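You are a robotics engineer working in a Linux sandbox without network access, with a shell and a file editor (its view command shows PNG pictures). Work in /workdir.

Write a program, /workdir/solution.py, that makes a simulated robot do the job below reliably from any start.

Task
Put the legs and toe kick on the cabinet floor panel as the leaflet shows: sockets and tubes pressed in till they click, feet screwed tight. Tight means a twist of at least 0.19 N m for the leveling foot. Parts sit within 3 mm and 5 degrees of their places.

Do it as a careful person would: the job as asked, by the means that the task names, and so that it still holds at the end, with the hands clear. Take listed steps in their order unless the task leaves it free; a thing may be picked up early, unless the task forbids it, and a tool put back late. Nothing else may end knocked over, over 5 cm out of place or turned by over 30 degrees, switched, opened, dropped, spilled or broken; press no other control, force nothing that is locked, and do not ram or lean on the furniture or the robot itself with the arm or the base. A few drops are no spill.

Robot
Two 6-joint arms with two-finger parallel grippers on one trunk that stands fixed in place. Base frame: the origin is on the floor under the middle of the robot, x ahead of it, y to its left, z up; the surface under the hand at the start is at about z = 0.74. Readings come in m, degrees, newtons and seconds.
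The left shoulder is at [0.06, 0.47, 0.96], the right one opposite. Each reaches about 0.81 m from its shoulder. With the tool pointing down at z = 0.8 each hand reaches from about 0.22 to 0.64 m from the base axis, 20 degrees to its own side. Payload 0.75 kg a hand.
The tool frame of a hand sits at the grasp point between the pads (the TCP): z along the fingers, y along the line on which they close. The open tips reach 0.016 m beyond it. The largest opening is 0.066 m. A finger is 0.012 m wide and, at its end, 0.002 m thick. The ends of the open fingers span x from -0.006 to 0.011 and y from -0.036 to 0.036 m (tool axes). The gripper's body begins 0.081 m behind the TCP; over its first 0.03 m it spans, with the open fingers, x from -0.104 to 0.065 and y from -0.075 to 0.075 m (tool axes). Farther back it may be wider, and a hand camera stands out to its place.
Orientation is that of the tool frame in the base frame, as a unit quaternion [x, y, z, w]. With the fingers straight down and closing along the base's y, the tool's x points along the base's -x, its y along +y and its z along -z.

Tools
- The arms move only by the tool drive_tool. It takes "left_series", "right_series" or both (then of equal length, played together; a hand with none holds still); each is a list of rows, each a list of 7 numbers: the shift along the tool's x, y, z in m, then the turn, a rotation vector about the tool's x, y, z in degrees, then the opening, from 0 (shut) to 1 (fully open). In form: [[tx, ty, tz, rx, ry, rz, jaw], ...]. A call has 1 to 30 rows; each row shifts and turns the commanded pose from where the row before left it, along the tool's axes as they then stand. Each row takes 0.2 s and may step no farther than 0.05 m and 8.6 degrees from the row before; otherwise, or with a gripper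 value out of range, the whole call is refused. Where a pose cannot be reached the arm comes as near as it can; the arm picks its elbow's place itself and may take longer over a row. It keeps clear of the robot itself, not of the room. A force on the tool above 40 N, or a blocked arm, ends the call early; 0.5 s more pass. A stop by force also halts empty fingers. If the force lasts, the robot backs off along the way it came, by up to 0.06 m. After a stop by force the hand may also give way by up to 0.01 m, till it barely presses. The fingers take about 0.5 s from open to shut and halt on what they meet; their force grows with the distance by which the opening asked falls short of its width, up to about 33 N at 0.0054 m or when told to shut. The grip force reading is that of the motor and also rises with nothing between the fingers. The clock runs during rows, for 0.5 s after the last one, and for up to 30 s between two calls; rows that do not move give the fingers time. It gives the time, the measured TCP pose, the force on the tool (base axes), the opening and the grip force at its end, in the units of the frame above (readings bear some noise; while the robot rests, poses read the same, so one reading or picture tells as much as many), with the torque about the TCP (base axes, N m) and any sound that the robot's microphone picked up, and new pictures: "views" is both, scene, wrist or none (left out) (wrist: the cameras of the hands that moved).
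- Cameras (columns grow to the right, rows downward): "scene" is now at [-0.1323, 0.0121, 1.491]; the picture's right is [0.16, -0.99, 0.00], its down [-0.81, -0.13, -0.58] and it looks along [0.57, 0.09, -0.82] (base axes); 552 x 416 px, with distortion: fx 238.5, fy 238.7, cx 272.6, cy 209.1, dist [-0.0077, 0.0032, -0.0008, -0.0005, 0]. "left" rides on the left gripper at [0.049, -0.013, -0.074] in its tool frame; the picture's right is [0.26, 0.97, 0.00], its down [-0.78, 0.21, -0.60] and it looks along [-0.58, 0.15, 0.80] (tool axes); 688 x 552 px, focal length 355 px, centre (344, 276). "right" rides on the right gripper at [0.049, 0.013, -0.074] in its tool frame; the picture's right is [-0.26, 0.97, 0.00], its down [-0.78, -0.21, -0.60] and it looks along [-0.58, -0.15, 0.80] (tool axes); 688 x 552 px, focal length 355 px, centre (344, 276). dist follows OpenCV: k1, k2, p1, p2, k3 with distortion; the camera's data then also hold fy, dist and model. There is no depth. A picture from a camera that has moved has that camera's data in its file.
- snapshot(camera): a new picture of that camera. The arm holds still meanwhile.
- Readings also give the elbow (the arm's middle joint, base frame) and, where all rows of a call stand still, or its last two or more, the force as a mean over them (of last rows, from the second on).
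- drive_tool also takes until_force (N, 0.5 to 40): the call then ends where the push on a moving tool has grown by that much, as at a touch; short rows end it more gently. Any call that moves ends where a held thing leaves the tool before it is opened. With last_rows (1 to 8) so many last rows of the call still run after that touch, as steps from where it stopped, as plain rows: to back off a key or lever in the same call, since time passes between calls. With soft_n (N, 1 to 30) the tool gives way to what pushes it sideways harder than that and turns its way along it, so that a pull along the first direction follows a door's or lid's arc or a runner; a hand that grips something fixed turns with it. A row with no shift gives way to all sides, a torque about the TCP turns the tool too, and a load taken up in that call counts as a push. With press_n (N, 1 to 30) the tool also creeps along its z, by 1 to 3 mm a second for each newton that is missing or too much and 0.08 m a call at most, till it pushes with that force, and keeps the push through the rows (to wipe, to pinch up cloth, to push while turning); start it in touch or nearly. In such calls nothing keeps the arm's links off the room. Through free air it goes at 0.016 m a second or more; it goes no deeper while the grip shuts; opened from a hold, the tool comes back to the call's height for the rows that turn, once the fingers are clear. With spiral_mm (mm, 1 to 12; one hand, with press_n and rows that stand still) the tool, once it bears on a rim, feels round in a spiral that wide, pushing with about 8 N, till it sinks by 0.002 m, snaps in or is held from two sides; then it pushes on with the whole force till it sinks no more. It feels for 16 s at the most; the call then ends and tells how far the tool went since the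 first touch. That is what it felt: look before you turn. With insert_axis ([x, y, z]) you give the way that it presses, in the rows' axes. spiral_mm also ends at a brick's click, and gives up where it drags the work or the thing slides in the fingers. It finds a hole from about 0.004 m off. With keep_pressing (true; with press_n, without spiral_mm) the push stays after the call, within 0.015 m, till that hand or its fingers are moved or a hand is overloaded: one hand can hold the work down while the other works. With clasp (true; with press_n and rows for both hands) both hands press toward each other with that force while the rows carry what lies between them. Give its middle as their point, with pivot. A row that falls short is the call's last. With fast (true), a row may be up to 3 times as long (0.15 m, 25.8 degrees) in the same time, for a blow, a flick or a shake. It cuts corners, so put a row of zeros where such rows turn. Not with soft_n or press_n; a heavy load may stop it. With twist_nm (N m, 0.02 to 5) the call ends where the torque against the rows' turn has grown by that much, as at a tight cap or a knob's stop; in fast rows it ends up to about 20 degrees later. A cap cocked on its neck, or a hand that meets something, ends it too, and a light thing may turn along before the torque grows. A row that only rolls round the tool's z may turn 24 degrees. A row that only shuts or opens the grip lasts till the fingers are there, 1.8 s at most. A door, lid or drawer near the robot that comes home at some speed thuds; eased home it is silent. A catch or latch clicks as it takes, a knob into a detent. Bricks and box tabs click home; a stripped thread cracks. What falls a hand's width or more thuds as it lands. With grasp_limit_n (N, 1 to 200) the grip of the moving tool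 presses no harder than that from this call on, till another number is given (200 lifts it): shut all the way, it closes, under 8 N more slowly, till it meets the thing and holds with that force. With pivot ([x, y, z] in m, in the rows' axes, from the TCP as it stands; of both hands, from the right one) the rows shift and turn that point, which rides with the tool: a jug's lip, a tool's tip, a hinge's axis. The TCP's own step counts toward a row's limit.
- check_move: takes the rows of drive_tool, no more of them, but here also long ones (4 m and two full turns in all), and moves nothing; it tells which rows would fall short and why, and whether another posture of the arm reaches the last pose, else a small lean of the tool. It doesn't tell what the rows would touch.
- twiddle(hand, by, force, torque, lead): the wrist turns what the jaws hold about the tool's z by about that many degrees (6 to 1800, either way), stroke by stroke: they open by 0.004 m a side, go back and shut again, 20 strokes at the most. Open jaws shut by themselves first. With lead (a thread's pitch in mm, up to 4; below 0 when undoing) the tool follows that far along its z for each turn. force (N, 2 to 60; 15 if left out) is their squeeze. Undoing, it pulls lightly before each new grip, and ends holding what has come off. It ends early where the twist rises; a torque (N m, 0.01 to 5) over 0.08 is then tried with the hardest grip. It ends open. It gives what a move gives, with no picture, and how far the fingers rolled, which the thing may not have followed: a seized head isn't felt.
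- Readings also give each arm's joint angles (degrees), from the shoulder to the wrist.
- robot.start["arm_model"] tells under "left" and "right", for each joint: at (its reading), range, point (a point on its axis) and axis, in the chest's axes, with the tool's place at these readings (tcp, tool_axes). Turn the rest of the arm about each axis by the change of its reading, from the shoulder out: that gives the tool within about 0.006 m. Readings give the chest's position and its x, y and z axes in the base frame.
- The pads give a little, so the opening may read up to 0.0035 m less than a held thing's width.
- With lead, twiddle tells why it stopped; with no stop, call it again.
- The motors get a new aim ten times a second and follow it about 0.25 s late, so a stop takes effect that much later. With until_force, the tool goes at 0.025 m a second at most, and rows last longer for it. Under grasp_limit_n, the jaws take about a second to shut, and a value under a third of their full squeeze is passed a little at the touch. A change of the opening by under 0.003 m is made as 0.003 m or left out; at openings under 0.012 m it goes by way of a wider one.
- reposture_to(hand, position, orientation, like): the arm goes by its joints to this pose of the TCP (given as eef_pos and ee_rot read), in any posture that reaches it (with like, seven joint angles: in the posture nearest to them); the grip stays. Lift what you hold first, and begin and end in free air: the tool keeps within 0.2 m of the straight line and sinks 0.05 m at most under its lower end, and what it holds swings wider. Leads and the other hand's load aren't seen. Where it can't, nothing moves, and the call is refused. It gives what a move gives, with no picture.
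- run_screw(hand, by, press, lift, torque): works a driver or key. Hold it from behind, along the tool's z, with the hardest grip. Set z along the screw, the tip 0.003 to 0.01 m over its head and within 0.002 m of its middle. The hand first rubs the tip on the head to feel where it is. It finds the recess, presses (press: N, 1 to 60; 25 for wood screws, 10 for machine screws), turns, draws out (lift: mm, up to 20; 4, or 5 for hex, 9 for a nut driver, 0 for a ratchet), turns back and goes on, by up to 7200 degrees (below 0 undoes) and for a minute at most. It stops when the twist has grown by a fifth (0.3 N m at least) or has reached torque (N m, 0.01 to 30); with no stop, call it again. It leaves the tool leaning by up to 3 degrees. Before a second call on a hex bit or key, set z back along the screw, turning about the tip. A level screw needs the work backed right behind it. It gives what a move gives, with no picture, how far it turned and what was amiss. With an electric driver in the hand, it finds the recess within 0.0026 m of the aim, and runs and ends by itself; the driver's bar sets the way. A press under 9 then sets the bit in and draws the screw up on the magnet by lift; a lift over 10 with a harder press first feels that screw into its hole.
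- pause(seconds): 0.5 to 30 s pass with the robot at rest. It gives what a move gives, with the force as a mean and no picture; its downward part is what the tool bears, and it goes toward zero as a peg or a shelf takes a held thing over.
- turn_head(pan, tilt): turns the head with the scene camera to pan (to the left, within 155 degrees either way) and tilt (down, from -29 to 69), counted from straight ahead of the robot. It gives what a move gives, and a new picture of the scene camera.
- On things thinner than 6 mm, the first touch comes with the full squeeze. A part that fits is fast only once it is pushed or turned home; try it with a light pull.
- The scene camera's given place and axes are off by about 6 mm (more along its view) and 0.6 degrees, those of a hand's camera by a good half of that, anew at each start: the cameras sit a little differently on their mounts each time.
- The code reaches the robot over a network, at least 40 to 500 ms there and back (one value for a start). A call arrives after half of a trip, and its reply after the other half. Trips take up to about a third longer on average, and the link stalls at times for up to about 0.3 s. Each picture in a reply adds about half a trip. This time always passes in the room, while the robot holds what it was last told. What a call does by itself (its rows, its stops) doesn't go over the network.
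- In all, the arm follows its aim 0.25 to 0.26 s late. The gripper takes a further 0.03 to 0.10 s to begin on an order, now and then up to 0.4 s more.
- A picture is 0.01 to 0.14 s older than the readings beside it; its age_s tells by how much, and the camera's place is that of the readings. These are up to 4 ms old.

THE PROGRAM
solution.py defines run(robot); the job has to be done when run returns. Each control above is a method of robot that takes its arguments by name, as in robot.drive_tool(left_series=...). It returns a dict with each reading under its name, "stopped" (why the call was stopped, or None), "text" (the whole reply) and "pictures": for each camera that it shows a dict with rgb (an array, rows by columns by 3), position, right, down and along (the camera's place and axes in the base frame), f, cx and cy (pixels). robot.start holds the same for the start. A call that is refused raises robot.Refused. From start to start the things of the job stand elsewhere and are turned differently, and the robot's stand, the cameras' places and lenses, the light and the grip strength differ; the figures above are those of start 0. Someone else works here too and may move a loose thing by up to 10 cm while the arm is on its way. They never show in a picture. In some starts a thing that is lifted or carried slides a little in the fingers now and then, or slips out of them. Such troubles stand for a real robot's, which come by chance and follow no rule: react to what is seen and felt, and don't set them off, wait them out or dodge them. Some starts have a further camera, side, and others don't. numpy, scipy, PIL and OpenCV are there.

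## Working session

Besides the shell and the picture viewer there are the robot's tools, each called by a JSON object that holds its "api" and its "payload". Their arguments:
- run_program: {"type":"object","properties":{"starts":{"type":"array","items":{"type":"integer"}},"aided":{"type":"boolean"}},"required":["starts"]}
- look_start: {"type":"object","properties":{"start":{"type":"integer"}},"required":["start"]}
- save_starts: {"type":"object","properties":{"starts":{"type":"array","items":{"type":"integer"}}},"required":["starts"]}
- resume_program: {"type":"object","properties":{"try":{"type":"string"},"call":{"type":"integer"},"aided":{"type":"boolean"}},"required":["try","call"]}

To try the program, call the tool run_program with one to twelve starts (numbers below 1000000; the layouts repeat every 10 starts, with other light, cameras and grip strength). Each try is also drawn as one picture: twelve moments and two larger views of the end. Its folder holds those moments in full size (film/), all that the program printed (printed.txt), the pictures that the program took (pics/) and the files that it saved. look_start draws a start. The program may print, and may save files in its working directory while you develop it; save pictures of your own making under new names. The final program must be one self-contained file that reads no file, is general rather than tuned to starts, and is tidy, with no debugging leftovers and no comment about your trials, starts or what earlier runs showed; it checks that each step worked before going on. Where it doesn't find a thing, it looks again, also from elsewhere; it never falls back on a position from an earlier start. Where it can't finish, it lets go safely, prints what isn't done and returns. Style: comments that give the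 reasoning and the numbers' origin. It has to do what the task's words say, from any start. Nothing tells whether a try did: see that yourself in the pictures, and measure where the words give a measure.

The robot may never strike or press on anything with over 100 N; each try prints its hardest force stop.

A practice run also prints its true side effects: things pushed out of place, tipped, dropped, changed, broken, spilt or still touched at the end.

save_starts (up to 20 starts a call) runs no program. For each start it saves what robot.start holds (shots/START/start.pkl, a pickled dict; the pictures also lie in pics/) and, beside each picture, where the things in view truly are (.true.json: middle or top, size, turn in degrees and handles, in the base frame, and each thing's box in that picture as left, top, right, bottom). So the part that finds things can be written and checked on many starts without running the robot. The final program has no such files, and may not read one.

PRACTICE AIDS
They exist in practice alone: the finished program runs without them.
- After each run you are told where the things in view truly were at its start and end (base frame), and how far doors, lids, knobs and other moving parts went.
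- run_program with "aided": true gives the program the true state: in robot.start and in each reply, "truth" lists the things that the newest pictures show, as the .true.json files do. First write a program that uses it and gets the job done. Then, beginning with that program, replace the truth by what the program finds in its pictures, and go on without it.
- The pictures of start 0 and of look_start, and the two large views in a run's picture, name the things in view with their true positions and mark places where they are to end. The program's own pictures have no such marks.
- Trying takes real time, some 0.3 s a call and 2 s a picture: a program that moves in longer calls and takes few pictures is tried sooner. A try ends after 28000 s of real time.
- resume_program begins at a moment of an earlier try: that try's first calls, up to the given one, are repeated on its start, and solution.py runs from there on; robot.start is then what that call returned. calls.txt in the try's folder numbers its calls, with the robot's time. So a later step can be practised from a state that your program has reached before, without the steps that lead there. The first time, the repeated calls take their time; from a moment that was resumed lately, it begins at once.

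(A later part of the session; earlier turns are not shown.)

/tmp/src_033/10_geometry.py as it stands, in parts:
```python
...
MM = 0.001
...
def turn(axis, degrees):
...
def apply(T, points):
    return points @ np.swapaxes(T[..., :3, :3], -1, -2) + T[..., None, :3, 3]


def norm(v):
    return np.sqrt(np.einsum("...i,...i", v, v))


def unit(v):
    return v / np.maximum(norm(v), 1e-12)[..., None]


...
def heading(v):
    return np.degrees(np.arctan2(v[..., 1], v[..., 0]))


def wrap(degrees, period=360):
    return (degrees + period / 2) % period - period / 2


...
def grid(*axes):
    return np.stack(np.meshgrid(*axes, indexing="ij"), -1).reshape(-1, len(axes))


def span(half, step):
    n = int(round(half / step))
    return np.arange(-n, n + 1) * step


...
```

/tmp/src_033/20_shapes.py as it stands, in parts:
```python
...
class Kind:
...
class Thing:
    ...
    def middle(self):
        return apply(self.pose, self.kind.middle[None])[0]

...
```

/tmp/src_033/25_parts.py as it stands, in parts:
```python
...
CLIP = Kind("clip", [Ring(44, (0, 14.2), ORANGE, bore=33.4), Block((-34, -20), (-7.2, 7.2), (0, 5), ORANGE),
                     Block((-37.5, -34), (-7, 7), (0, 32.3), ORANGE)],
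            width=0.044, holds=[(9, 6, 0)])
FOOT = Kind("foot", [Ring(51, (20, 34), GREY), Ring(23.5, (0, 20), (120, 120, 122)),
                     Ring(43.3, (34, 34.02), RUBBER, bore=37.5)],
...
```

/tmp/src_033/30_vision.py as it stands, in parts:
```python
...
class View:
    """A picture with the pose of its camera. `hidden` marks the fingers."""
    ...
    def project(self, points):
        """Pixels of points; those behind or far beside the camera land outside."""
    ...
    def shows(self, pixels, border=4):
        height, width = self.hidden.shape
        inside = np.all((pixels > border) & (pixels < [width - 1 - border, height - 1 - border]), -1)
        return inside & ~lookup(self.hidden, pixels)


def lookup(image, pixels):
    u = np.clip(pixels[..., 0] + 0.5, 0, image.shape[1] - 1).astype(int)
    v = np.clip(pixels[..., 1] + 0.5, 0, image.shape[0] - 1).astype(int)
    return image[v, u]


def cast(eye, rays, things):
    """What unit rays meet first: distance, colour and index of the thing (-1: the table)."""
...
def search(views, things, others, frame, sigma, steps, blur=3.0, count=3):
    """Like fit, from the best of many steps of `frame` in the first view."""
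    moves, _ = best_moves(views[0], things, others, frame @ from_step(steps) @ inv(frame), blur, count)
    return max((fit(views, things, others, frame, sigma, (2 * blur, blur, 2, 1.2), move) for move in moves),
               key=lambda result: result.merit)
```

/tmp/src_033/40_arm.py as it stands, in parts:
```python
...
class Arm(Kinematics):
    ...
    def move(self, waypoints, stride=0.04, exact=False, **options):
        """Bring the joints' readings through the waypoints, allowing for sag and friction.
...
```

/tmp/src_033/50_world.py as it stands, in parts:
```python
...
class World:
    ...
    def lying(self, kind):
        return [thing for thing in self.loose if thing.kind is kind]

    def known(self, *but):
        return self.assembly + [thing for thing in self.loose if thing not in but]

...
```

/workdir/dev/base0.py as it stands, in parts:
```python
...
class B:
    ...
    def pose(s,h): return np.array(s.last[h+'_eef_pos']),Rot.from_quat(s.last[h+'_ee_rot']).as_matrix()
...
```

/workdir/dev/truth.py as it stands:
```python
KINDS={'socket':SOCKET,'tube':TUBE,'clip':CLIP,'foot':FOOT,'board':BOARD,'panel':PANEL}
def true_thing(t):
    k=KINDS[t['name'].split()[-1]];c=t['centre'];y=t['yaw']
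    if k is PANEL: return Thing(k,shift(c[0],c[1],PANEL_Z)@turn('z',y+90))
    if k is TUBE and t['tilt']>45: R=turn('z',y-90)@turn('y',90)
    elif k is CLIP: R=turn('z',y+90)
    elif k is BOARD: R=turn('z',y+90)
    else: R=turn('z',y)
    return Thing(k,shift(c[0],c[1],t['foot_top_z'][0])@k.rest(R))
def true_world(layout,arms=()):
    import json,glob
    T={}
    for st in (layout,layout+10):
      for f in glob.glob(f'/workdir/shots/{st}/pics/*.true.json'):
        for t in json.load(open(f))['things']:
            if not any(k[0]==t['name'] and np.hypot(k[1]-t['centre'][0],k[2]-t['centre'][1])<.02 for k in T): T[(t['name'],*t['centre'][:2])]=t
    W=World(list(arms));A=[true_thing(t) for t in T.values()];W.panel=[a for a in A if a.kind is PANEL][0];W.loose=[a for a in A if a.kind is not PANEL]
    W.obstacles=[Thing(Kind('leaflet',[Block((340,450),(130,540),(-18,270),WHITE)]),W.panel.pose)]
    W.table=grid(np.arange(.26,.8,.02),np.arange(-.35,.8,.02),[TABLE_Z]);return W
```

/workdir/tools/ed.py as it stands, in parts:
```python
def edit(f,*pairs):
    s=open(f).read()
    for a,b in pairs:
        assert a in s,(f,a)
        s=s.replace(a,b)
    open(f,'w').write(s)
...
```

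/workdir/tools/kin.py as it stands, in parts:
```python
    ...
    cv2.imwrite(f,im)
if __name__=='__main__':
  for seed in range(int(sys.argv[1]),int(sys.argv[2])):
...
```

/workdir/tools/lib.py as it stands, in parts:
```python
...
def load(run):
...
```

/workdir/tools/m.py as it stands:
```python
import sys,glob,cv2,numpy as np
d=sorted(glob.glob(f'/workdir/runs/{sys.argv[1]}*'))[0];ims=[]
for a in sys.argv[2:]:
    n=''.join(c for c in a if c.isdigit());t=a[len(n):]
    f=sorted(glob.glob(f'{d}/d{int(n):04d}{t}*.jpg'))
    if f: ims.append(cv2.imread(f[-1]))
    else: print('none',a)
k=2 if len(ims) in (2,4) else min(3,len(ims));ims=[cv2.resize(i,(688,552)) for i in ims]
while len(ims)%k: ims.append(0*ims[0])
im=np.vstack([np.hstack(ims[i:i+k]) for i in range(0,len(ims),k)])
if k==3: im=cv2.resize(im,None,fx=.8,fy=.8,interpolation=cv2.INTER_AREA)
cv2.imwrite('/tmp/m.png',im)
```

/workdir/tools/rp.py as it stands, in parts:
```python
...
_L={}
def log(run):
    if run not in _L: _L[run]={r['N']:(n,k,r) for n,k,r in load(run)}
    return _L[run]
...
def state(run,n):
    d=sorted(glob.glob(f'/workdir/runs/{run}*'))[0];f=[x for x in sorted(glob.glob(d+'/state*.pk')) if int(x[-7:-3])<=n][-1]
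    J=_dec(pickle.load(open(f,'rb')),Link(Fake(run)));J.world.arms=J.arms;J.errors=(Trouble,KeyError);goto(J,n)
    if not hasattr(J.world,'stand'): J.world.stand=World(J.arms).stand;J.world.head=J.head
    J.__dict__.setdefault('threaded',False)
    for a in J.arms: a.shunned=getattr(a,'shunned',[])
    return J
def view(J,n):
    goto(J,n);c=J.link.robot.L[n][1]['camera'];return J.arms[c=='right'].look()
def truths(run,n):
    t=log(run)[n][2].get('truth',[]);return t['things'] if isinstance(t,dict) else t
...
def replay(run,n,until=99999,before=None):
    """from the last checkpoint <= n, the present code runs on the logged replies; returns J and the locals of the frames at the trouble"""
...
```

```bash
cd /workdir && cat src/60_find.py src/75_rig.py; sed -n 1,22p /tmp/l108.txt | cut -c1-220
```

```text
# ---------------------------------------------------------------------------
# Finding things: colour tells where to look, edges tell what is there
# ---------------------------------------------------------------------------

# The table seen from above, and the part of it that a hand can get to.
CELL = 0.004
MAP = grid(np.arange(300) * CELL + 0.1, span(1.2, CELL), [TABLE_Z]).reshape(300, -1, 3)
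IN_REACH = np.hypot(MAP[..., 0] - 0.06, np.abs(MAP[..., 1]) - 0.47) < 0.82
AHEAD = IN_REACH & (MAP[..., 0] > 0.25) & (np.abs(MAP[..., 1]) < 0.6)
PART_HEIGHT = 0.018     # of a loose part's middle, roughly


def from_above(view, height):
    """The colour that the view has over each cell of the map at this height; NaN where it has none."""
    pixels = view.project(MAP + height * UP)
    return np.where(view.shows(pixels)[..., None], lookup(view.rgb, pixels), np.nan)


def tints(colours, table):
    """Masks of the cells that are plain wood, not wood at all, and white.

    Colours count relative to the table's, which cancels the light and the camera's cast."""
    sample = colours[table & ~np.isnan(colours[..., 0])]
    red, green, blue = np.moveaxis(colours / (np.median(sample, 0) if len(sample) else np.nan), -1, 0)
    # For the same red, grey has about 1.6 times the blue of this wood, and orange 0.6 times the green.
    grey, orange = blue > 1.22 * red, green < 0.8 * red
    return ~grey & ~orange & (red > 0.7), grey | orange | (red < 0.4), grey & (blue > 1.3)


def disc(radius):
    return (np.hypot(*np.meshgrid(span(radius, CELL), span(radius, CELL))) <= radius).astype(np.uint8)


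def grown(mask, radius):
    """Wider by this radius, or narrower if it is below zero."""
    return (cv2.dilate if radius > 0 else cv2.erode)(mask.astype(np.uint8), disc(abs(radius))) > 0


def patches(mask, least):
    """The connected patches of more than `least` square metres, without their holes, largest first."""
    labels, _ = ndimage.label(ndimage.binary_fill_holes(mask))
    areas = np.bincount(labels[labels > 0], minlength=1) * CELL ** 2
    return [labels == label for label in np.argsort(-areas) if areas[label] > least]


def hull(mask):
    corners = cv2.convexHull(np.argwhere(mask)[:, ::-1].astype(np.int32))
    return cv2.fillConvexPoly(np.zeros(mask.shape, np.uint8), corners, 1) > 0


def rectangle(patch):
    """The least rectangle round a patch: a frame with y along its length, and its width and length."""
    centre, size, yaw = cv2.minAreaRect(MAP[patch][:, :2].astype(np.float32))
    return shift(*centre, TABLE_Z) @ turn("z", yaw + 90 * (size[0] > size[1])), np.sort(size)


def steps(half, step, yaws=(0,)):
    """Level shifts and turns, as steps of a frame."""
    x, y, yaw = grid(span(half, step), span(half, step), yaws).T
    return np.stack([x, y, 0 * x, 0 * x, 0 * x, yaw], 1)


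def level(pose, z):
    return shift(*pose[:2, 3], z) @ turn("z", heading(pose[:3, 0]))


def find_panel(view, fitted):
    """The panel's pose as the view has it, or None. Its label and holes tell front from back."""
    for patch in patches(tints(from_above(view, PANEL_Z - TABLE_Z), AHEAD)[2], 0.04):
        frame, size = rectangle(patch)
        if norm(size - (0.26, 0.38)) < 0.05:
            poses = level(frame, PANEL_Z) @ turn("z", np.array([0, 180]))
            fits = [search([view], [Thing(PANEL, pose), *(part.moved(pose) for part in fitted)], [], pose,
                           [0.02, 0.02, 0.006, 0.6, 0.6, 3], steps(0.02, 0.004, span(4, 2)), blur=1.5) for pose in poses]
            best = np.argmax([result.merit for result in fits])
            trace("panel", [(round(f.merit), round(float(f.share), 2)) for f in fits])
            if fits[best].share > 0.5:
                return fits[best].move @ poses[best]
    return None


def find_table(wood, middle):
    """The table top round a point. It stands square to the robot, with dark gaps before and beside it."""
    x, y = MAP[:, 0, 0], MAP[0, :, 1]
    near = x[np.argmax(wood[:, np.abs(y - middle[1]) < 0.5].mean(1) > 0.5)]
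    share = wood[(x > near + 0.02) & (x < near + 0.25)].mean(0)
    # No row of parts hides the wood over 0.08 m.
    gaps = y[ndimage.grey_closing(share, int(0.08 / CELL)) < 0.25]
    right, left = max(gaps[gaps < middle[1]], default=y[0]), min(gaps[gaps > middle[1]], default=y[-1])
    # Its far edge, 0.74 m back, does not stand out from the floor boards.
    return np.outer((x >= near) & (x < near + 0.72), (y > right) & (y < left))


def find_room(view, world):
    """The table top, and a fence of posts at the foot of whatever tall white thing stands on it: the leaflet."""
    wood, _, white = tints(from_above(view, 0), AHEAD)
    panel = world.inset(MAP) > -0.04
    world.top = grown(find_table(wood | (world.inset(MAP) > 0), world.panel.middle), -0.008)
    world.obstacles = []
    for patch in patches(white & ~panel, 0.02):
        world.top &= ~grown(hull(patch), 0.02)
        rays = (MAP[patch] - view.eye)[:, :2]
        sectors = np.round(heading(rays) / 2)
        feet = [min(rays[sectors == sector], key=norm) for sector in np.unique(sectors)]
        posts = [Ring(80, (0, 300), WHITE, centre=(view.eye[:2] + foot + 0.04 * unit(foot)) / MM) for foot in feet]
        world.obstacles.append(Thing(Kind("leaflet", posts), shift(z=TABLE_Z)))


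def covers(mask, points):
    """Whether points lie over a mask of the map."""
    return lookup(mask, np.round((points - MAP[0, 0])[..., [1, 0]] / CELL))


def find_board(view, world):
    """The board, standing on its edge, or None. Its pockets tell which way it faces."""
    def guesses():
        """Sets of poses, and how far they may be off."""
        for known in world.lying(BOARD):
            yield [known.pose], 0.02
            yield known.pose @ turn("z", span(36, 18)), 0.11
        # The board's face covers a strip that is wider than any other part.
        _, foreign, white = tints(from_above(view, 0.05), world.top)
        faces = ndimage.binary_fill_holes(grown(foreign & ~white & grown(world.top, 0.04), CELL))
        for half_width in (0.028, 0.02):
            for frame, size in map(rectangle, patches(grown(grown(faces, -half_width), half_width - CELL), 0.012)):
                if size[0] < 0.17 and 0.3 < size[1] < 0.55:
                    z = PANEL_Z if world.inset(frame[:3, 3]) > 0 else TABLE_Z
                    yield level(frame, z) @ turn("z", np.array([0, 180])), 0.06

    best, board = Fit(np.eye(4), 0, 0), None
    for poses, half in guesses():
        for pose in poses:
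            seen = search([view], [Thing(BOARD, pose)], world.assembly, pose, [half / 2, half / 2, 0.002, 0.3, 0.3, 6],
                          steps(half, 0.005, span(9, 1.5)), blur=1.5)
            pose = level(seen.move @ pose, pose[2, 3])
            # The dark strip beyond the table's edge can look much like it.
            on_table = covers(grown(world.top, 0.008), apply(pose, grid([0], span(0.18, 0.03), [0]))).mean() > 0.7
            trace("board", round(seen.merit), round(float(seen.share), 2), on_table)
            if on_table and seen.share > 0.65 and seen.found > 27 and seen.merit > best.merit:
                best, board = seen, Thing(BOARD, pose)
        if best.share > 0.85:
            break
    return board


def oddities(view, world, things):
    """The cells at which the view shows something else than bare table or panel, though none of `things` is there."""
    colours = from_above(view, PART_HEIGHT)
    behind = view.eye + (MAP + PART_HEIGHT * UP - view.eye) * (view.eye[2] - TABLE_Z) / (view.eye[2] - TABLE_Z - PART_HEIGHT)
    cells = world.top & covers(world.top, behind) & ~np.isnan(colours[..., 0])
    _, expected, owner = cast(view.eye, unit(MAP[cells] + PART_HEIGHT * UP - view.eye), things)
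    table, panel = np.zeros((2, *cells.shape), bool)
    table[cells], panel[cells] = owner < 0, norm(expected - WHITE) < 5
    # Known things and the picture's blur reach a little beyond their outlines.
    table, panel = (mask & ~grown(cells & ~mask, 0.008) for mask in (table, panel))
    odd = table & tints(colours, table)[1]
    if panel.any():
        odd |= panel & (colours[..., 2] < 0.8 * np.median(colours[panel, 2]))
    return odd


def spots(odd, least=0.16):
    """The middles of patches that cover this share of a part-sized disc."""
    cover = cv2.filter2D(odd.astype(np.float32), -1, disc(0.024) / disc(0.024).sum())
    cover = cv2.GaussianBlur(cover, (0, 0), 2)
    return list(MAP[(cover > least) & (cover >= cv2.dilate(cover, disc(0.028)))] + PART_HEIGHT * UP)


def identify(view, world, spot, kinds, fallen=()):
    """The part that lies at a spot, or None. Those of the `fallen` kinds may have tipped over."""
    frame, known = shift(*spot[:2], PANEL_Z if world.inset(spot) > 0 else TABLE_Z), world.known()
    moves = frame @ from_step(steps(0.03, 0.002)) @ inv(frame)
    fits = []
    for kind in kinds:
        guesses = []
        for lie in kind.lies(kind in fallen):
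            part = Thing(kind, frame @ lie)
            guesses += [(merit, part.moved(move)) for move, merit in zip(*best_moves(view, [part], known, moves, 2.5, 2))]
        fits += [(fit([view], [part], known, shift(*part.middle), [0.005, 0.005, 0.002, 0.5, 0.5, 10], (6, 4, 2, 1.2)), part)
                 for _, part in sorted(guesses, key=lambda guess: -guess[0])[:8 if kind is TUBE or kind in fallen else 3]]
    seen, part = max(fits, key=lambda pair: pair[0].merit)
    trace("identify", part.kind.name, view, part, seen)
    part = part.settled(seen.move, view.eye)
    if seen.share < 0.53 or seen.found < 20 or not covers(grown(world.top, 0.008), part.middle):
        return None
    if part.kind is TUBE:
        check_ends(view, part, known)
    return part


def check_ends(view, tube, others):
    """Weigh what the view tells of a tube's ends. Tells whether they had to be swapped."""
    tube.evidence += open_end_evidence(view, tube, others)
    trace("ends", round(tube.evidence, 1))
    swapped = tube.evidence < 0
    if swapped:
        tube.pose = tube.pose @ shift(z=2 * TUBE.middle[2]) @ turn("x", 180)
    tube.evidence = min(abs(tube.evidence), 2.5)
    return swapped


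def open_end_evidence(view, tube, others):
    """Over 1 if the view shows a tube's open end where its pose has it, under -1 if at the other end."""
    def brightness(points):
        """The logarithm of the light at points on the tube; NaN where they are hidden."""
        points = apply(tube.pose, points.reshape(-1, 3))
        pixels = view.project(points)
        free = cast(view.eye, unit(points - view.eye), others)[0] > norm(points - view.eye)
        light = ndimage.map_coordinates(view.light.mean(2), pixels.T[::-1], order=1, mode="nearest")
        return np.where(view.shows(pixels) & free, np.log(light + 1e-3), np.nan)

    def circles(radii, heights, angles):
        r, z, a = grid(radii, heights, np.radians(angles)).T
        return np.stack([r * np.cos(a), r * np.sin(a), z], 1) * MM

    eye = apply(inv(tube.pose), view.eye[None])[0]
    evidence = 0.0
    # Seen end on, a bore has under a quarter of the rim's light; a closed end is even.
    for height, sign in ((85, 1), (0, -1)):
        if sign * unit(eye - height * MM * UP)[2] > 0.35:
            bore, rim = (brightness(circles(radii, [height], range(0, 360, 15))) for radii in ([3, 6, 9], [14]))
            if np.isfinite(bore).mean() > 0.8 and np.isfinite(rim).mean() > 0.5:
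                evidence += sign * np.clip((np.nanmedian(rim) - np.nanpercentile(bore, 25) - 0.7) / 0.25, -2, 3)
    # Seen from the side, a fine seam runs round it 24 mm from the open end.
    heights = np.arange(10, 75, 0.25)
    flank = brightness(circles([15.8], heights, heading(eye) + span(50, 4))).reshape(len(heights), -1)
    lines = ndimage.gaussian_filter1d(flank, 1.5, axis=0) - ndimage.gaussian_filter1d(flank, 4, axis=0)
    counts = np.isfinite(lines).sum(1)
    profile = np.abs(np.nansum(lines, 1)) / np.sqrt(np.maximum(counts, 1))
    if (counts > 5).mean() > 0.25:
        here, there = (profile[np.abs(heights - height) < 3].max() / np.percentile(profile[counts > 5], 75) for height in (61, 24))
        evidence += np.clip((max(here, 3) - max(there, 3)) / 2, -3, 3)
    return evidence


# ---------------------------------------------------------------------------
# Getting about and looking round
# ---------------------------------------------------------------------------

KIT = {SOCKET: 4, TUBE: 4, CLIP: 2, FOOT: 4}


def viewpoints(world, arm, target, distances, azimuths=range(0, 360, 20), elevations=range(35, 90, 10)):
    """Postures in which the hand's camera has the target just above the fingers, with the hand
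    over the tallest part. Returns them with their cameras' distances and elevations."""
    azimuth, elevation, roll, distance = grid(azimuths, elevations, range(0, 360, 30), distances).T
    camera = (shift(*target) @ turn("z", azimuth) @ turn("y", 90 + elevation) @ shift(z=-distance)
              @ turn("z", roll) @ turn("x", -14))
    T = camera @ inv(arm.camera())
    q = arm.joints(T)
    good = ((arm.slack(q) > 5) & (arm.qualms(q) < 1) & (table_room(T, OPEN) > 0.115)
            & (T[:, 2, 2] < -0.2) & (T[:, 0, 3] > TABLE_EDGE))
    good[good] = world.room(arm, q[good]) > 0.015 if good.any() else False
    return q[good], distance[good], elevation[good]


def check(stopped):
    if stopped:
        raise Trouble(stopped)


class Rig:
    def __init__(self, robot):
        self.link = Link(robot)
        self.arms = [Arm(side, self.link) for side in ("left", "right")]
        self.world = World(self.arms)

    @staticmethod
    def parking(arm):
        """Folded, high, and swung outward so that the head sees the whole table."""
        return np.array([55 * np.sign(arm.shoulder[1]), -25, 105, 0, 90, 0])

    def park(self, arm):
        if np.abs(arm.q - self.parking(arm)).max() > 5:
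            self.travel(arm, self.parking(arm), alone=False)

    def travel(self, arm, q, alone=True):
        """Unless it holds something, the other arm gets out of the way first."""
        for other in self.arms:
            if alone and other is not arm and not other.load:
                self.park(other)
        way = self.world.path(arm, q) if arm.slack(q) > -3 else None
        if way is None:
            raise Trouble(f"the {arm.side} arm has no free way")
        check(arm.move(way))
        arm.confirm_aim()

    def get_bearings(self):
        """Find panel, table and board with the head, and then the arms' errors by the panel."""
        world = self.world
        for arm in self.arms:
            # Nothing is known yet, so each hand rises and draws back before it swings.
            q = self.parking(arm)
            check(arm.move([[arm.q[0], *q[1:]], q]))
        for pan, tilt in ((12, 50), (25, 55), (0, 45), (-20, 50)):
            picture = self.link.call("turn_head", pan=pan, tilt=tilt)["pictures"]["scene"]
            view = View(picture, camera_pose(picture))
            pose = find_panel(view, [])
            if pose is not None:
                world.panel = Thing(PANEL, level(pose, PANEL_Z))
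                world.head = view.pose = world.panel.pose @ inv(pose) @ view.pose
                find_room(view, world)
                board = find_board(view, world)
                if board:
                    world.loose = [board]
                    break
        else:
            raise Trouble("the panel and the board are not in sight")
        for arm in self.arms:
            self.calibrate(arm)

    def calibrate(self, arm):
        """Sight the panel in postures that differ as much as they can."""
        world, sightings = self.world, []
        postures, distances, _ = viewpoints(world, arm, world.panel.middle, (0.26, 0.32, 0.4, 0.48))
        merit = np.exp(-distances / 0.3 - (postures[:, 3] / 130) ** 2 - (postures[:, 5] / 300) ** 2)
        novelty = np.full(len(postures), 150.0)
        pans = grid([0], [0], [0], span(8, 1), span(8, 1), span(7.5, 2.5))
        for _ in range(14 if len(postures) else 0):
            q = postures[np.argmax(merit * novelty)]
            novelty = np.minimum(novelty, norm((postures - q) * [2, 1, 1, 1, 1, 0.6]))
            if world.path(arm, q) is None:
                continue
            self.travel(arm, q)
            view = arm.look()
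            seen = search([view], [world.panel], world.loose, view.pose, [0.015] * 3 + [5] * 3, pans, 4, 4)
            trace("calib", arm.side, view, world.panel, seen, view.pose, q.round())
            if seen.share > 0.6:
                sightings.append((dict(self.link.readings), inv(seen.move) @ view.pose))
                arm.calibrate(sightings)
                trace("errors", arm.errors[:6].round(1), arm.errors[15:18] * 1000)
                if len(sightings) == 6:
                    return
        if len(sightings) < 4:
            raise Trouble(f"the {arm.side} hand's camera does not see the panel well")

    def head_view(self):
        return View(self.link.call("snapshot", camera="scene")["pictures"]["scene"], self.world.head)

    def look_at(self, target, arm=None, **limits):
        """A near view of the target, or None: from this arm, or else the one that gets it most easily."""
        options = []
        for looker in [arm] if arm else self.arms:
            postures, distances, elevations = viewpoints(self.world, looker, target, (0.2, 0.26, 0.34), **limits)
            if len(postures):
                eyes = (looker.tool(postures) @ looker.camera())[:, :3, 3]
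                sight_lines = np.linspace(eyes, target + 0.06 * unit(eyes - target), 30, axis=1)
                free = clearance(sight_lines, 0.012, self.world.known()) > 0
                costs = distances / 0.03 + np.abs(elevations - 55) / 15 + np.abs(postures - looker.q).max(1) / 50
                options += [(cost, looker, q) for cost, q in zip(costs[free], postures[free])]
        for _, looker, q in sorted(options, key=lambda option: option[0])[:8]:
            if self.world.path(looker, q) is not None:
                self.travel(looker, q)
                return looker.look()
        return None

    def missing(self):
        """The kinds of which a part is neither fitted nor known to lie somewhere."""
        parts = self.world.fitted + self.world.loose + [arm.load for arm in self.arms if arm.load]
        return [kind for kind, count in KIT.items() if sum(part.kind is kind for part in parts) < count]

    def survey(self):
        """Bring the world up to date: the head shows where things are, a hand's camera what they are."""
        world = self.world
        for arm in self.arms:
            self.park(arm)
        view = self.head_view()
        self.forget_moved(view)
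        clues = spots(oddities(view, world, world.known()), 0.3)
        # What the head can't see lies behind the board; after that the whole table is swept.
        behind = [point for board in world.lying(BOARD) for point in
                  apply(board.pose, grid([0.08 * np.sign(board.pose[0, 0])], [0, -0.13, 0.13], [PART_HEIGHT]))]
        sweep = MAP[::40, ::40][(world.top & IN_REACH)[::40, ::40]] + PART_HEIGHT * UP
        for targets in (clues, behind, sweep):
            # One arm's side first, so that the arms take turns only once.
            for target in sorted(targets, key=lambda point: (point[1] < world.panel.middle[1], -world.inset(point))):
                if self.missing() and (targets is not clues or all(norm(target - part.middle) > 0.035 for part in world.loose)):
                    self.name_parts(self.look_at(target))

    def forget_moved(self, view):
        """Drop from the world what the head's view shows not to be there; find the panel and the board anew."""
        world = self.world
        pose = find_panel(view, world.fitted)
        if pose is not None and np.abs(to_step(inv(world.panel.pose) @ pose) * [1, 1, 0, 0, 0, 0.004]).max() > 0.005:
            world.panel.pose = level(pose, PANEL_Z)
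        board = find_board(view, world)
        if board and world.lying(BOARD):
            world.lying(BOARD)[0].pose = board.pose
        elif board and all(part.kind is not BOARD for part in world.fitted):
            world.loose.append(board)
        big = world.assembly + world.lying(BOARD)
        odd = oddities(view, world, big)
        for part in list(world.loose):
            cells = np.nonzero(norm(MAP[..., :2] - part.middle[:2]) < 0.016)
            in_sight = clearance(np.linspace(MAP[cells] + 0.03 * UP, view.eye, 200).reshape(-1, 3), 0, big) > 0
            if part.kind is not BOARD and in_sight and odd[cells].mean() < 0.3:
                trace("forgotten", part.kind.name, part.middle)
                world.loose.remove(part)

    def name_parts(self, view):
        """Add the parts that this view shows near and whole."""
        world, tried = self.world, []
        while view and self.missing():
            near = [spot for spot in spots(oddities(view, world, world.known())) if norm(spot - view.eye) < 0.37
                    and all(norm(spot - other) > 0.03 for other in tried)
                    and view.shows(view.project(spot + grid([-0.035, 0.035], [-0.035, 0.035], [0]))).all()]
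            if not near:
                break
            tried.append(min(near, key=lambda spot: norm(spot - view.eye)))
            part = identify(view, world, tried[-1], KIT, [] if world.table is None else self.missing())
            if part and part.kind in self.missing():
                world.loose.append(part)
[3 11s] panel [(73, 0.6), (201, 0.93)]
[3 11s] board 49 0.97 True
[3 11s] board 45 0.87 True
[5 16s] errors [0.4 -0. 0. -4.1 0.6 -0.2] [0.429 0.2259 -0.062]
[7 20s] errors [0.6 -0. -0.2 -3.8 0.6 -0.1] [2.5421 -0.9823 0.6566]
[9 25s] errors [1. -0.3 0.1 -3.6 0.6 0.2] [0.5156 -0.9074 1.3971]
[11 32s] errors [1. -0.7 0.2 -3.6 0.5 0.3] [0.6758 -1.0323 1.723]
[14 41s] errors [1. -0.6 0.3 -3.6 0.5 0.3] [0.599 -1.1554 1.9199]
[17 51s] errors [1. -0.6 0.3 -3.6 0.5 0.3] [0.6168 -1.1707 1.9741]
[20 62s] errors [0.3 -0.1 -0. 0.2 0.3 0.3] [0.2013 0.2845 -0.8405]
[22 68s] errors [0.1 -0. 0.1 0.4 -0.1 0.] [-1.3926 1.7923 -1.912]
[25 77s] errors [0.1 0. 0.1 0.4 -0.1 0.1] [-1.1594 2.0426 -2.5044]
[28 86s] errors [0. -0. 0.1 0.5 -0.2 -0.] [-1.152 1.9546 -2.2613]
[31 95s] errors [-0.1 0.1 0. 0.5 -0.2 -0.2] [-1.1745 1.7751 -2.394]
[33 101s] errors [-0.1 -0.1 0. 0.4 -0.2 -0.1] [-1.1757 1.8852 -2.2277]
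[35 108s] panel [(89, 0.65), (213, 0.95)]
[35 108s] board 49 0.97 True
[68 181s] tipped [] missing []
[68 181s] == the socket at the rear right left 1.7 True 0.0 tilts 10.0 10.0
[70 186s] take socket 0.81 n 180 [0.5 -0.3 -1.2 -0.1 0.1 0.]
[72 190s] at grasp [-0.1 -0.6 -0.7 0.2 -0.1 -0.1] [-4.6 -0.8 1.5]
[73 191s] gripped 0.0403 [-5.4 -1.1 1.4]
```

```bash
cd /workdir && cat tools/o.sh; cat dev/wrap.py | cut -c1-220; grep -E "identify clip" runs/033_start108/out.txt | cut -c1-200; cat src/20_shapes.py | sed -n 75,140p
```

```text
#!/bin/bash
# compact log of run $1 from call $2 to $3
f=$(ls -d /workdir/runs/$1* | head -1)/out.txt
grep -v -E "calib|misses|identify|ends|checkpoint|true \(|^ |^Tr|^Dur" $f | awk -v a=${2:-0} -v b=${3:-99999} '{n=substr($1,2)+0; if ($1 !~ /^\[/ || (n>=a && n<=b)) print}' | sed -E 's/  +/ /g; s/\[ /[/g; s/ \]/]/g; s/ share / /; s/ None$//' | cut -c1-170 | uniq


# ---- dev wrapper: logs every call ----
import pickle as _pk, traceback as _tb, time as _time, glob as _glob, io as _io
np.set_printoptions(precision=4,suppress=True,linewidth=200)
_OUT=open('out.txt','w');_N=[0];_T=[0.]
def P(*a): print(f'[{_N[0]} {_T[0]:.0f}s]',*a,file=_OUT,flush=True)
def mm(T): return (to_step(T)*[1000,1000,1000,1,1,1]).round(1)
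def save(v,things,others=(),tag=''):
    im=(255*(np.clip(v.rgb[...,::-1],0,255)/255.)**.7).astype(np.uint8).copy();im[v.hidden]=im[v.hidden]*.85+[25,0,0]
    if things:
        e=expected_edges(v,things,others,5);g=find_edges(v,e,1.2)
        for u,k in zip(v.project(e.points),g): cv2.circle(im,tuple((u*16).astype(int)),14,(0,255,0) if abs(k)<1.2 else (0,0,255),-1,cv2.LINE_AA,4)
    cv2.putText(im,f'{_N[0]} {tag}',(5,20),0,.7,(0,255,255),2);cv2.imwrite(f'd{_N[0]:04d}{tag}.jpg',im)
_JOB=[None]
def trace(*w):
    if len(w)>4 and isinstance(w[2],View):
        tag,name,v,th,f=w[:5];th=th if isinstance(th,list) else [th];F=w[5] if len(w)>5 else shift(*th[0].middle);J=_JOB[0]
        others=[t for t in J.world.known() if not any(t is x or (t.kind is x.kind and norm(t.middle-x.middle)<.012) for x in th)]+[a.held for a in J.arms if a.load and tag!='held']
        save(v,[t.moved(f.move) for t in th],others,tag);P(tag,name,'share %.2f n %d'%(f.share,f.found),mm(inv(F)@f.move@F),*w[6:])
    else: P(*w)
    if w[0]=='TROUBLE':
        _TR[0]+=1
        if _TR[0]>=MAX_TROUBLE: raise RuntimeError('too many troubles')
_TR=[0];MAX_TROUBLE=14
def stop_at(n):
    global SEATS
    SEATS=SEATS[:n]
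class _Pk(_pk.Pickler):
    def persistent_id(s,o):
        if isinstance(o,Kind) and globals().get(o.name.upper()) is o: return o.name.upper()
        if isinstance(o,Link): return 'link'
        if isinstance(o,(Job,World,Thing,Kind,Block,Ring,Arm)): return None
def _enc(o):
    if isinstance(o,Kind) and globals().get(o.name.upper()) is o: return ('@g',o.name.upper())
    if isinstance(o,Link): return ('@link',)
    if type(o).__name__ in('Job','World','Thing','Kind','Block','Ring','Arm'): return ('@o',type(o).__name__,{k:_enc(v) for k,v in vars(o).items() if not(isinstance(o,World) and k=='arms') and not(isinstance(o,Job) and k
    if isinstance(o,list): return [_enc(x) for x in o]
    if isinstance(o,dict): return ('@d',[[_enc(k),_enc(v)] for k,v in o.items()])
    return o
def _dec(o,link):
    if isinstance(o,list): return [_dec(x,link) for x in o]
    if isinstance(o,tuple) and len(o) and isinstance(o[0],str):
        if o[0]=='@g': return globals()[o[1]]
        if o[0]=='@link': return link
        if o[0]=='@d': return {_dec(k,link):_dec(v,link) for k,v in o[1]}
        if o[0]=='@o': x=object.__new__(globals()[o[1]]);vars(x).update({k:_dec(v,link) for k,v in o[2].items()});o[1]=='Kind' and x.__post_init__();return x
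    return o
def checkpoint(J): _pk.dump(_enc(J),open(f'state{_N[0]:04d}.pk','wb'));P('checkpoint')
def resumed(robot,run,call):
    d=sorted(_glob.glob(f'/workdir/runs/{run}*'))[0];link=Link(robot);J=_dec(_pk.load(open(f'{d}/state{call:04d}.pk','rb')),link);_JOB[0]=J;_N[0]=call;J.world.arms=J.arms
    link.readings.update(robot.start)
    for n,k,r in _calls(d,call): link.readings.update({a:b for a,b in r.items() if a!='pictures'})
    return J
def _calls(d,call):
    for name in sorted(_glob.glob(d+'/log*.pk')):
      f=open(name,'rb')
      while True:
        try: n,k,r=_pk.load(f)
        except EOFError: break
        if r.get('N',0)>call: return
        yield n,k,r
class _Logged:
    def __init__(s,robot):
        s._r=robot;s.start=robot.start;s.Refused=robot.Refused;s._k=0;s._f=open('log00.pk','wb');s._put('start',{},robot.start)
    def _put(s,name,k,r):
        r=dict(r);r['N']=_N[0];_T[0]=r.get('time',_T[0]);r['pictures']={c:dict(p,rgb=cv2.imencode('.png',p['rgb'],[cv2.IMWRITE_PNG_COMPRESSION,1])[1]) for c,p in r.get('pictures',{}).items()}
        if s._f.tell()>30e6: s._k+=1;s._f=open('log%02d.pk'%s._k,'wb')
        _pk.dump((name,k,r),s._f);s._f.flush()
    def __getattr__(s,name):
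        def f(**k):
            _N[0]+=1
            try: r=getattr(s._r,name)(**k)
            except s.Refused as e:
                _N[0]-=1;P('REFUSED',name,e);raise
            s._put(name,k,r)
            if name=='snapshot' and _JOB[0] and _JOB[0].done<len(SEATS) and 'truth' in r:
                if SEATS[_JOB[0].done].kind is FOOT: _leg(r)
                if SEATS[_JOB[0].done].kind is BOARD: _brd(r)
            return r
        return f
def _brd(r):
    T=r['truth'];T=T['things'] if isinstance(T,dict) else T
    P('   true',*[(t['name'].split()[-1],t['centre'],int(t['yaw']),t['tilt']) for t in T if t['name'].split()[-1] in('board','clip','panel')])
def _leg(r):
    J=_JOB[0];c=(J.world.panel.pose@SEATS[J.done].pose)[:2,3];T=r['truth'];T=T['things'] if isinstance(T,dict) else T
    T=sorted([t for t in T if norm(np.array(t['centre'][:2])-c)<.035 and ('socket' in t['name'] or 'foot' in t['name'])],key=lambda t:t['name'])
    C=[t['yaw'] for t in (r['truth']['things'] if isinstance(r['truth'],dict) else r['truth']) if 'clip' in t['name'] and norm(np.array(t['centre'][:2])-c)<.035]
    if len(T)==2: P('   true','sock t%d'%T[0]['tilt'],T[0]['foot_top_z'],'foot',T[1]['centre'],'y%d'%T[1]['yaw'],C or '')
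_run=run;_init=Rig.__init__
def _new(s,robot): _init(s,robot);_JOB[0]=s
Rig.__init__=_new
def run(robot):
    t=_time.time()
    try: _run(_Logged(robot))
    except Exception: P(_tb.format_exc());print('CRASH',_tb.format_exc()[-90:])
    P('real %.0f cpu %.0f'%(_time.time()-t,_time.process_time()))
[37 112s] identify clip share 0.89 n 85 [-0.3  0.7 -0.4 -0.   0.  -0.1]
[39 119s] identify clip share 0.79 n 108 [ 6.2 -0.6  0.7  0.1  0.   0.4]
            for z in (self.low[2], self.high[2]):
                yield self.centre + radius * out + z * UP, np.cross(UP, out)
        eye = eye - self.centre
        if norm(eye[:2]) > self.radius:
            z = np.linspace(self.low[2], self.high[2], int((self.high - self.low)[2] / step) + 2)[1:-1]
            for side in (-1, 1):
                a = np.arctan2(eye[1], eye[0]) + side * np.arccos(self.radius / norm(eye[:2]))
                foot = self.centre + self.radius * np.array([np.cos(a), np.sin(a), 0])
                yield foot + z[:, None] * UP, np.tile(UP, (len(z), 1))

    def distance(self, points):
        r, z = norm(points[..., :2] - self.centre[:2]), points[..., 2]
        return outside(np.stack([r - self.radius, np.maximum(self.low[2] - z, z - self.high[2])], -1))


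def outside(excess):
    """Signed distance to a shape, from the excess over its bounds along each axis."""
    return norm(np.maximum(excess, 0)) + np.minimum(reduce(np.maximum, excess.T), 0)


@dataclass(eq=False)
class Kind:
    name: str
    solids: list
    symmetry: int = 360     # degrees about z after which it looks the same; 0 if round
    width: float = 0.0      # between the pads (m)
    holds: tuple = ()       # where the pads meet it: height and the fingertips' lead (mm), and a cost
    rests: tuple = (0,)     # its lean about y (degrees) in each pose in which it can be set down
    tumbles: tuple = ()     # and in those in which it may end after a fall

    def __post_init__(self):
        low, high = np.min([s.low for s in self.solids], 0), np.max([s.high for s in self.solids], 0)
        self.middle, self.radius = (low + high) / 2, norm(high - low) / 2
        self.corners = grid(*zip(low, high))
        self.bulk = [s for s in self.solids if s.high[2] - s.low[2] > MM]      # without the prints
        self.outline = np.concatenate([points for s in self.bulk for points, _ in s.edges(np.array([1.0, 0, 0]), 0.012)])

    def rest(self, rotation):
        """Turned so, with its middle over the origin and its lowest point at z = 0."""
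        x, y, _ = apply(rotation, self.middle[None])[0]
        return shift(-x, -y, -apply(rotation, self.outline)[:, 2].min()) @ rotation

    def lies(self, fallen):
        """Its poses at rest, 15 degrees apart where they look different."""
        return [turn("z", yaw) @ self.rest(turn("y", lean)) for lean in self.rests + self.tumbles * fallen
                for yaw in range(0, 360 if lean % 180 else self.symmetry or 1, 15)]


@dataclass(eq=False)
class Thing:
    kind: Kind
    pose: np.ndarray
    evidence: float = 0.0   # that a tube's ends are the right way round

    @property
    def middle(self):
        return apply(self.pose, self.kind.middle[None])[0]

    def moved(self, T):
        return replace(self, pose=T @ self.pose)

    def settled(self, move, eye):
        """After a move that was seen from `eye`, but still at rest: at the same height and lean."""
        ray = self.moved(move).middle - eye
        middle = eye + ray * (self.middle[2] - eye[2]) / ray[2]
        return self.moved(shift(*middle) @ turn("z", heading(move[:3, 0])) @ shift(*-self.middle))
```

```bash
cd /workdir && cat > /tmp/a.py <<'E'
exec(open('/workdir/tools/rp.py').read())
R='033_start108';J=state(R,68)
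for p in J.world.lying(CLIP): print(p.middle.round(3),heading(p.pose[:3,0]).round())
last={}
for n in sorted(log(R)):
    if n>360: break
    for t in truths(R,n):
        c=t.get('centre')
        if c and 'clip' in t['name'] and c[2]<0.77:
            k=c[0]<0.4
            if (c,t['yaw'])!=last.get(k): print(n,c,t['yaw']);last[k]=(c,t['yaw'])
E
python3 /tmp/a.py; python3 tools/m.py 033_start108 37identify 39identify
```

```text
[0.24  0.495 0.756] -90.0
[0.509 0.483 0.756] -150.0
0 [0.516, 0.488, 0.757] 120.0
0 [0.254, 0.49, 0.757] 86.0
```

View /tmp/m.png

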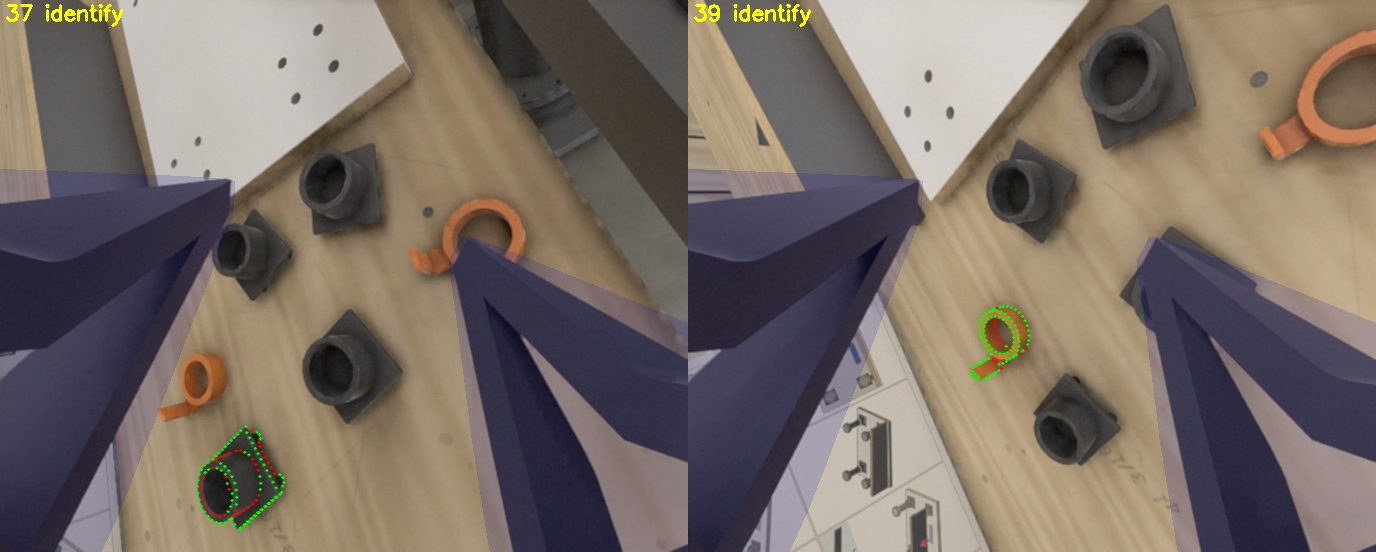

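```bash
cd /workdir && cat > /tmp/c1.py <<'E'
# collects all clip views (view, fitted clip, others) from logged runs
exec(open('/workdir/tools/rp.py').read())
import sys,os,re
out=[]
for R in sys.argv[2:]:
    d=f'/workdir/runs/{R}'
    ns=[int(l[1:].split()[0]) for l in open(d+'/out.txt') if re.search(r'\] (take|held|part) clip',l)]
    cps=sorted(int(x[-7:-3]) for x in glob.glob(d+'/state*.pk'));done=set()
    def trace(*w):
        if len(w)>4 and w[1]=='clip' and isinstance(w[2],View):
            tag,name,v,th,f=w[:5];J=JJ[0];n=J.link.robot.n
            if (n,tag) in done: return
            done.add((n,tag))
            others=[t for t in J.world.known() if not (t.kind is CLIP and norm(t.middle-th.middle)<.02)]
            out.append((R,n,tag,v.rgb.astype(np.uint8),v.pose,v.focal,v.centre,v.hidden,(f.move@th.pose),[(t.kind.name,t.pose) for t in others if t.kind.name in('panel','socket','tube','clip','foot','board')]))
    for c in sorted({max(c for c in cps if c<n) for n in ns}):
        JJ=[None]
        last=max(n for n in ns if max(k for k in cps if k<n)==c)
        import io,contextlib
        try:
            with contextlib.redirect_stdout(io.StringIO()): replay(R,c,last,before=lambda J:JJ.__setitem__(0,J))
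        except Exception as e: print(R,c,repr(e)[:80])
    print(R,len(ns),len(done),flush=True);_L.clear()
pickle.dump([(a,b,c,cv2.imencode('.png',d)[1],*e) for a,b,c,d,*e in out],open(sys.argv[1],'wb'))
E
(timeout 560 python3 /tmp/c1.py /tmp/cv1.pk 033_start108 033_start110 033_start111 033_start112 033_start113 033_start114 032_start101 032_start103 032_start105 032_start107 > /tmp/c1.txt 2>&1 & timeout 560 python3 /tmp/c1.py /tmp/cv2.pk 033_start115 033_start116 033_start117 033_start118 033_start119 032_start100 032_start102 032_start104 032_start106 032_start109 > /tmp/c2.txt 2>&1; wait); cat /tmp/c1.txt /tmp/c2.txt | cut -c1-150; ls -la /tmp/cv*.pk
```

```text
033_start108 31 28
033_start110 12 10
033_start111 13 11
033_start112 12 10
033_start113 15 13
033_start114 12 10
032_start101 12 10
032_start103 12 10
032_start105 19 17
032_start107 19 17
033_start115 19 16
033_start116 13 11
033_start117 16 14
033_start118 19 16
033_start119 12 10
032_start100 12 10
032_start102 12 10
032_start104 12 10
032_start106 12 10
032_start109 16 14
-rw-r--r-- 1 agent agent 109177714 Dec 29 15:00 /tmp/cv1.pk
-rw-r--r-- 1 agent agent  97719915 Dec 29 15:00 /tmp/cv2.pk
```

```bash
cd /workdir && cat > /tmp/e.py <<'E'
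exec(open('/workdir/tools/ed.py').read())
edit('src/60_find.py',('''def check_ends(view, tube, others):''','''def find_tongue(view, clip, others):
    """A clip's ring fits at any turn, so its tongue is sought all round, by the ring's colour.

    Returns the turn that brings it there, and the share of it that then shows (under 0: it is not there)."""
    def greens(points):
        """Green against red at points of the clip; NaN where they are hidden."""
        pixels, rays = view.project(points), unit(points - view.eye)
        free = cast(view.eye, rays, others)[0] > norm(points - view.eye)
        red, green, _ = lookup(view.rgb, pixels).T + 1
        return np.where(view.shows(pixels) & free, green / red, np.nan), rays

    spins = span(180, 4)
    turned = clip.pose @ turn("z", spins)
    ring = greens(apply(turned, np.array([[19, 0, 14.2], [22, 0, 7]]) * MM).reshape(-1, 3))[0]
    if np.isfinite(ring).sum() < 10:
        return 0.0, 0.0
    green, rays = greens(apply(turned, TONGUE).reshape(-1, 3))
    # Wood has half as much green again. Before or behind the ring, all is orange anyway.
    votes = np.nan_to_num(np.sign(1.22 * np.nanpercentile(ring, 30) - green))
    votes[np.isfinite(cast(view.eye, rays, [replace(clip, kind=BARE_RING)])[0])] = 0
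    shares = ndimage.uniform_filter1d(votes.reshape(len(spins), -1).mean(1), 3, mode="wrap")
    best = np.argmax(shares - 0.1 * np.minimum(np.abs(spins) / 30, 1))
    return spins[best], shares[best]


def check_ends(view, tube, others):'''))
edit('src/25_parts.py',('''FOOT = Kind(''','''BARE_RING = Kind("ring", CLIP.solids[:1])
TONGUE = np.vstack([grid([-35.7], [-4, 0, 4], range(4, 30, 3)), grid([-31, -28, -25], [-4, 0, 4], [4])]) * MM
FOOT = Kind('''))
E
python3 /tmp/e.py; cat tools/lib.py | head -20; cat > /tmp/c2.py <<'E'
exec(open('/workdir/tools/rp.py').read())
import time
def views():
  for f in('/tmp/cv1.pk','/tmp/cv2.pk'):
    for R,n,tag,png,pose,fo,ce,hid,cp,oth in pickle.load(open(f,'rb')):
        v=View(dict(rgb=cv2.imdecode(png,1),f=fo[0],fy=fo[1],cx=ce[0]+.5,cy=ce[1]+.5),pose);v.hidden=hid
        yield R,n,tag,v,Thing(CLIP,cp),[Thing(globals()[k.upper()],p) for k,p in oth]
if __name__=='__main__':
  rs=np.random.RandomState(0);S={};t0=time.time();c=0
  for R,n,tag,v,clip,oth in views():
    s,sh=find_tongue(v,clip,oth);a=rs.uniform(40,320)
    s2,sh2=find_tongue(v,replace(clip,pose=clip.pose@turn('z',a)),oth);e=wrap(a+s2-s);c+=2
    S.setdefault(tag,[]).append(sh)
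    if abs(s)>8 or sh<0.2 or abs(e)>8: print(R,n,tag,s,round(sh,2),'| from',round(a),'err',round(e),round(sh2,2))
  for k,x in S.items(): print(k,len(x),np.percentile(x,[0,5,25,50,100]).round(2))
  print((time.time()-t0)/c)
E
python3 /tmp/c2.py
```

```text
import glob,pickle,sys,time
sys.path.insert(0,'/workdir/tools')
for _f in sorted(glob.glob('/workdir/src/[0-8]*.py')): exec(compile(open(_f).read(),_f,'exec'))
from mont import mont
np.set_printoptions(precision=4,suppress=True,linewidth=200)
def draw(view,things,others=(),zoom=1,box=None,spacing=3):
    im=np.clip(view.rgb[...,::-1],0,255).astype(np.uint8).copy()
    im=(255*(im/255.)**.75).astype(np.uint8)
    im[view.hidden]=im[view.hidden]*.8+[40,0,0]
    e=expected_edges(view,things,others,spacing) if things else None
    if box=='auto':
        u=view.project(e.points);c=(u.min(0)+u.max(0))/2;r=np.ptp(u,axis=0).max()/2+12;box=[int(max(0,c[0]-r)),int(max(0,c[1]-r)),int(c[0]+r),int(c[1]+r)];zoom=zoom/(2*r)
    box=box or [0,0,im.shape[1],im.shape[0]]
    im=cv2.resize(im[box[1]:box[3],box[0]:box[2]],None,fx=zoom,fy=zoom,interpolation=cv2.INTER_CUBIC)
    if e is not None:
      g=find_edges(view,e,1.2)
      for u,k in zip(view.project(e.points),g):
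        cv2.circle(im,tuple(((u-box[:2]+.5)*zoom*16-8).astype(int)),16 if zoom>1.5 else 10,(0,255,0) if abs(k)<.8 else (0,0,255),-1,cv2.LINE_AA,4)
    return im
def dims(make,x0,obs,sigma,iters=6,free=None,scales=(3,2,1.5,1.2,1.2,1.2)):
033_start108 334 held 0 0.15 | from 240 err 0 0.15
033_start108 336 held 0 0.15 | from 209 err 1 0.15
033_start108 344 held 0 0.15 | from 193 err 1 0.15
033_start108 352 take -96 0.98 | from 159 err -1 0.96
033_start108 358 held -72 0.75 | from 221 err 1 0.73
033_start108 360 held -64 0.75 | from 163 err -1 0.82
033_start108 367 held 0 0.0 | from 290 err -62 -0.01
033_start108 375 take -76 1.0 | from 310 err 2 1.0
033_start108 383 held -48 0.96 | from 147 err -1 0.98
033_start108 385 held -48 0.98 | from 262 err -2 0.98
033_start108 392 held -48 1.0 | from 188 err 0 1.0
033_start108 1193 part -48 0.96 | from 299 err -1 0.98
033_start108 1201 part -20 1.0 | from 60 err 0 1.0
033_start110 318 held 0 0.07 | from 257 err 1 0.08
032_start105 341 held 4 0.15 | from 201 err 1 0.37
032_start105 355 held 0 0.16 | from 200 err -4 0.15
032_start105 358 held 0 0.16 | from 102 err 2 0.09
033_start115 356 held -12 0.59 | from 161 err 1 0.67
033_start115 369 held 0 0.06 | from 143 err -1 0.08
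033_start115 371 held 0 0.06 | from 162 err 2 0.04
033_start115 377 held 0 0.06 | from 290 err -70 0.0
033_start116 382 held 0 0.15 | from 212 err 0 0.18
033_start116 385 held 0 0.0 | from 75 err 19 0.05
033_start116 387 held 0 0.0 | from 277 err 25 0.04
033_start116 395 held 0 0.0 | from 266 err -6 0.01
033_start118 346 held 0 0.06 | from 237 err 1 0.15
033_start118 348 held 0 0.12 | from 49 err 1 0.15
033_start118 354 held 0 0.06 | from 86 err 86 0.0
033_start118 375 held 0 0.08 | from 302 err -58 0.0
032_start100 316 held 0 0.16 | from 47 err -1 0.16
032_start100 319 held 0 0.17 | from 59 err -1 0.16
032_start100 327 held 0 0.16 | from 230 err -2 0.16
032_start106 320 held 0 0.16 | from 98 err -2 0.09
032_start106 323 held 0 0.16 | from 159 err -1 0.16
032_start106 330 held 0 0.16 | from 145 err 1 0.17
take 44 [0.81 0.85 0.95 1.   1.  ]
held 132 [0.   0.06 0.5  0.85 1.  ]
part 81 [0.64 0.66 0.7  0.76 1.  ]
0.023677349554425547
```

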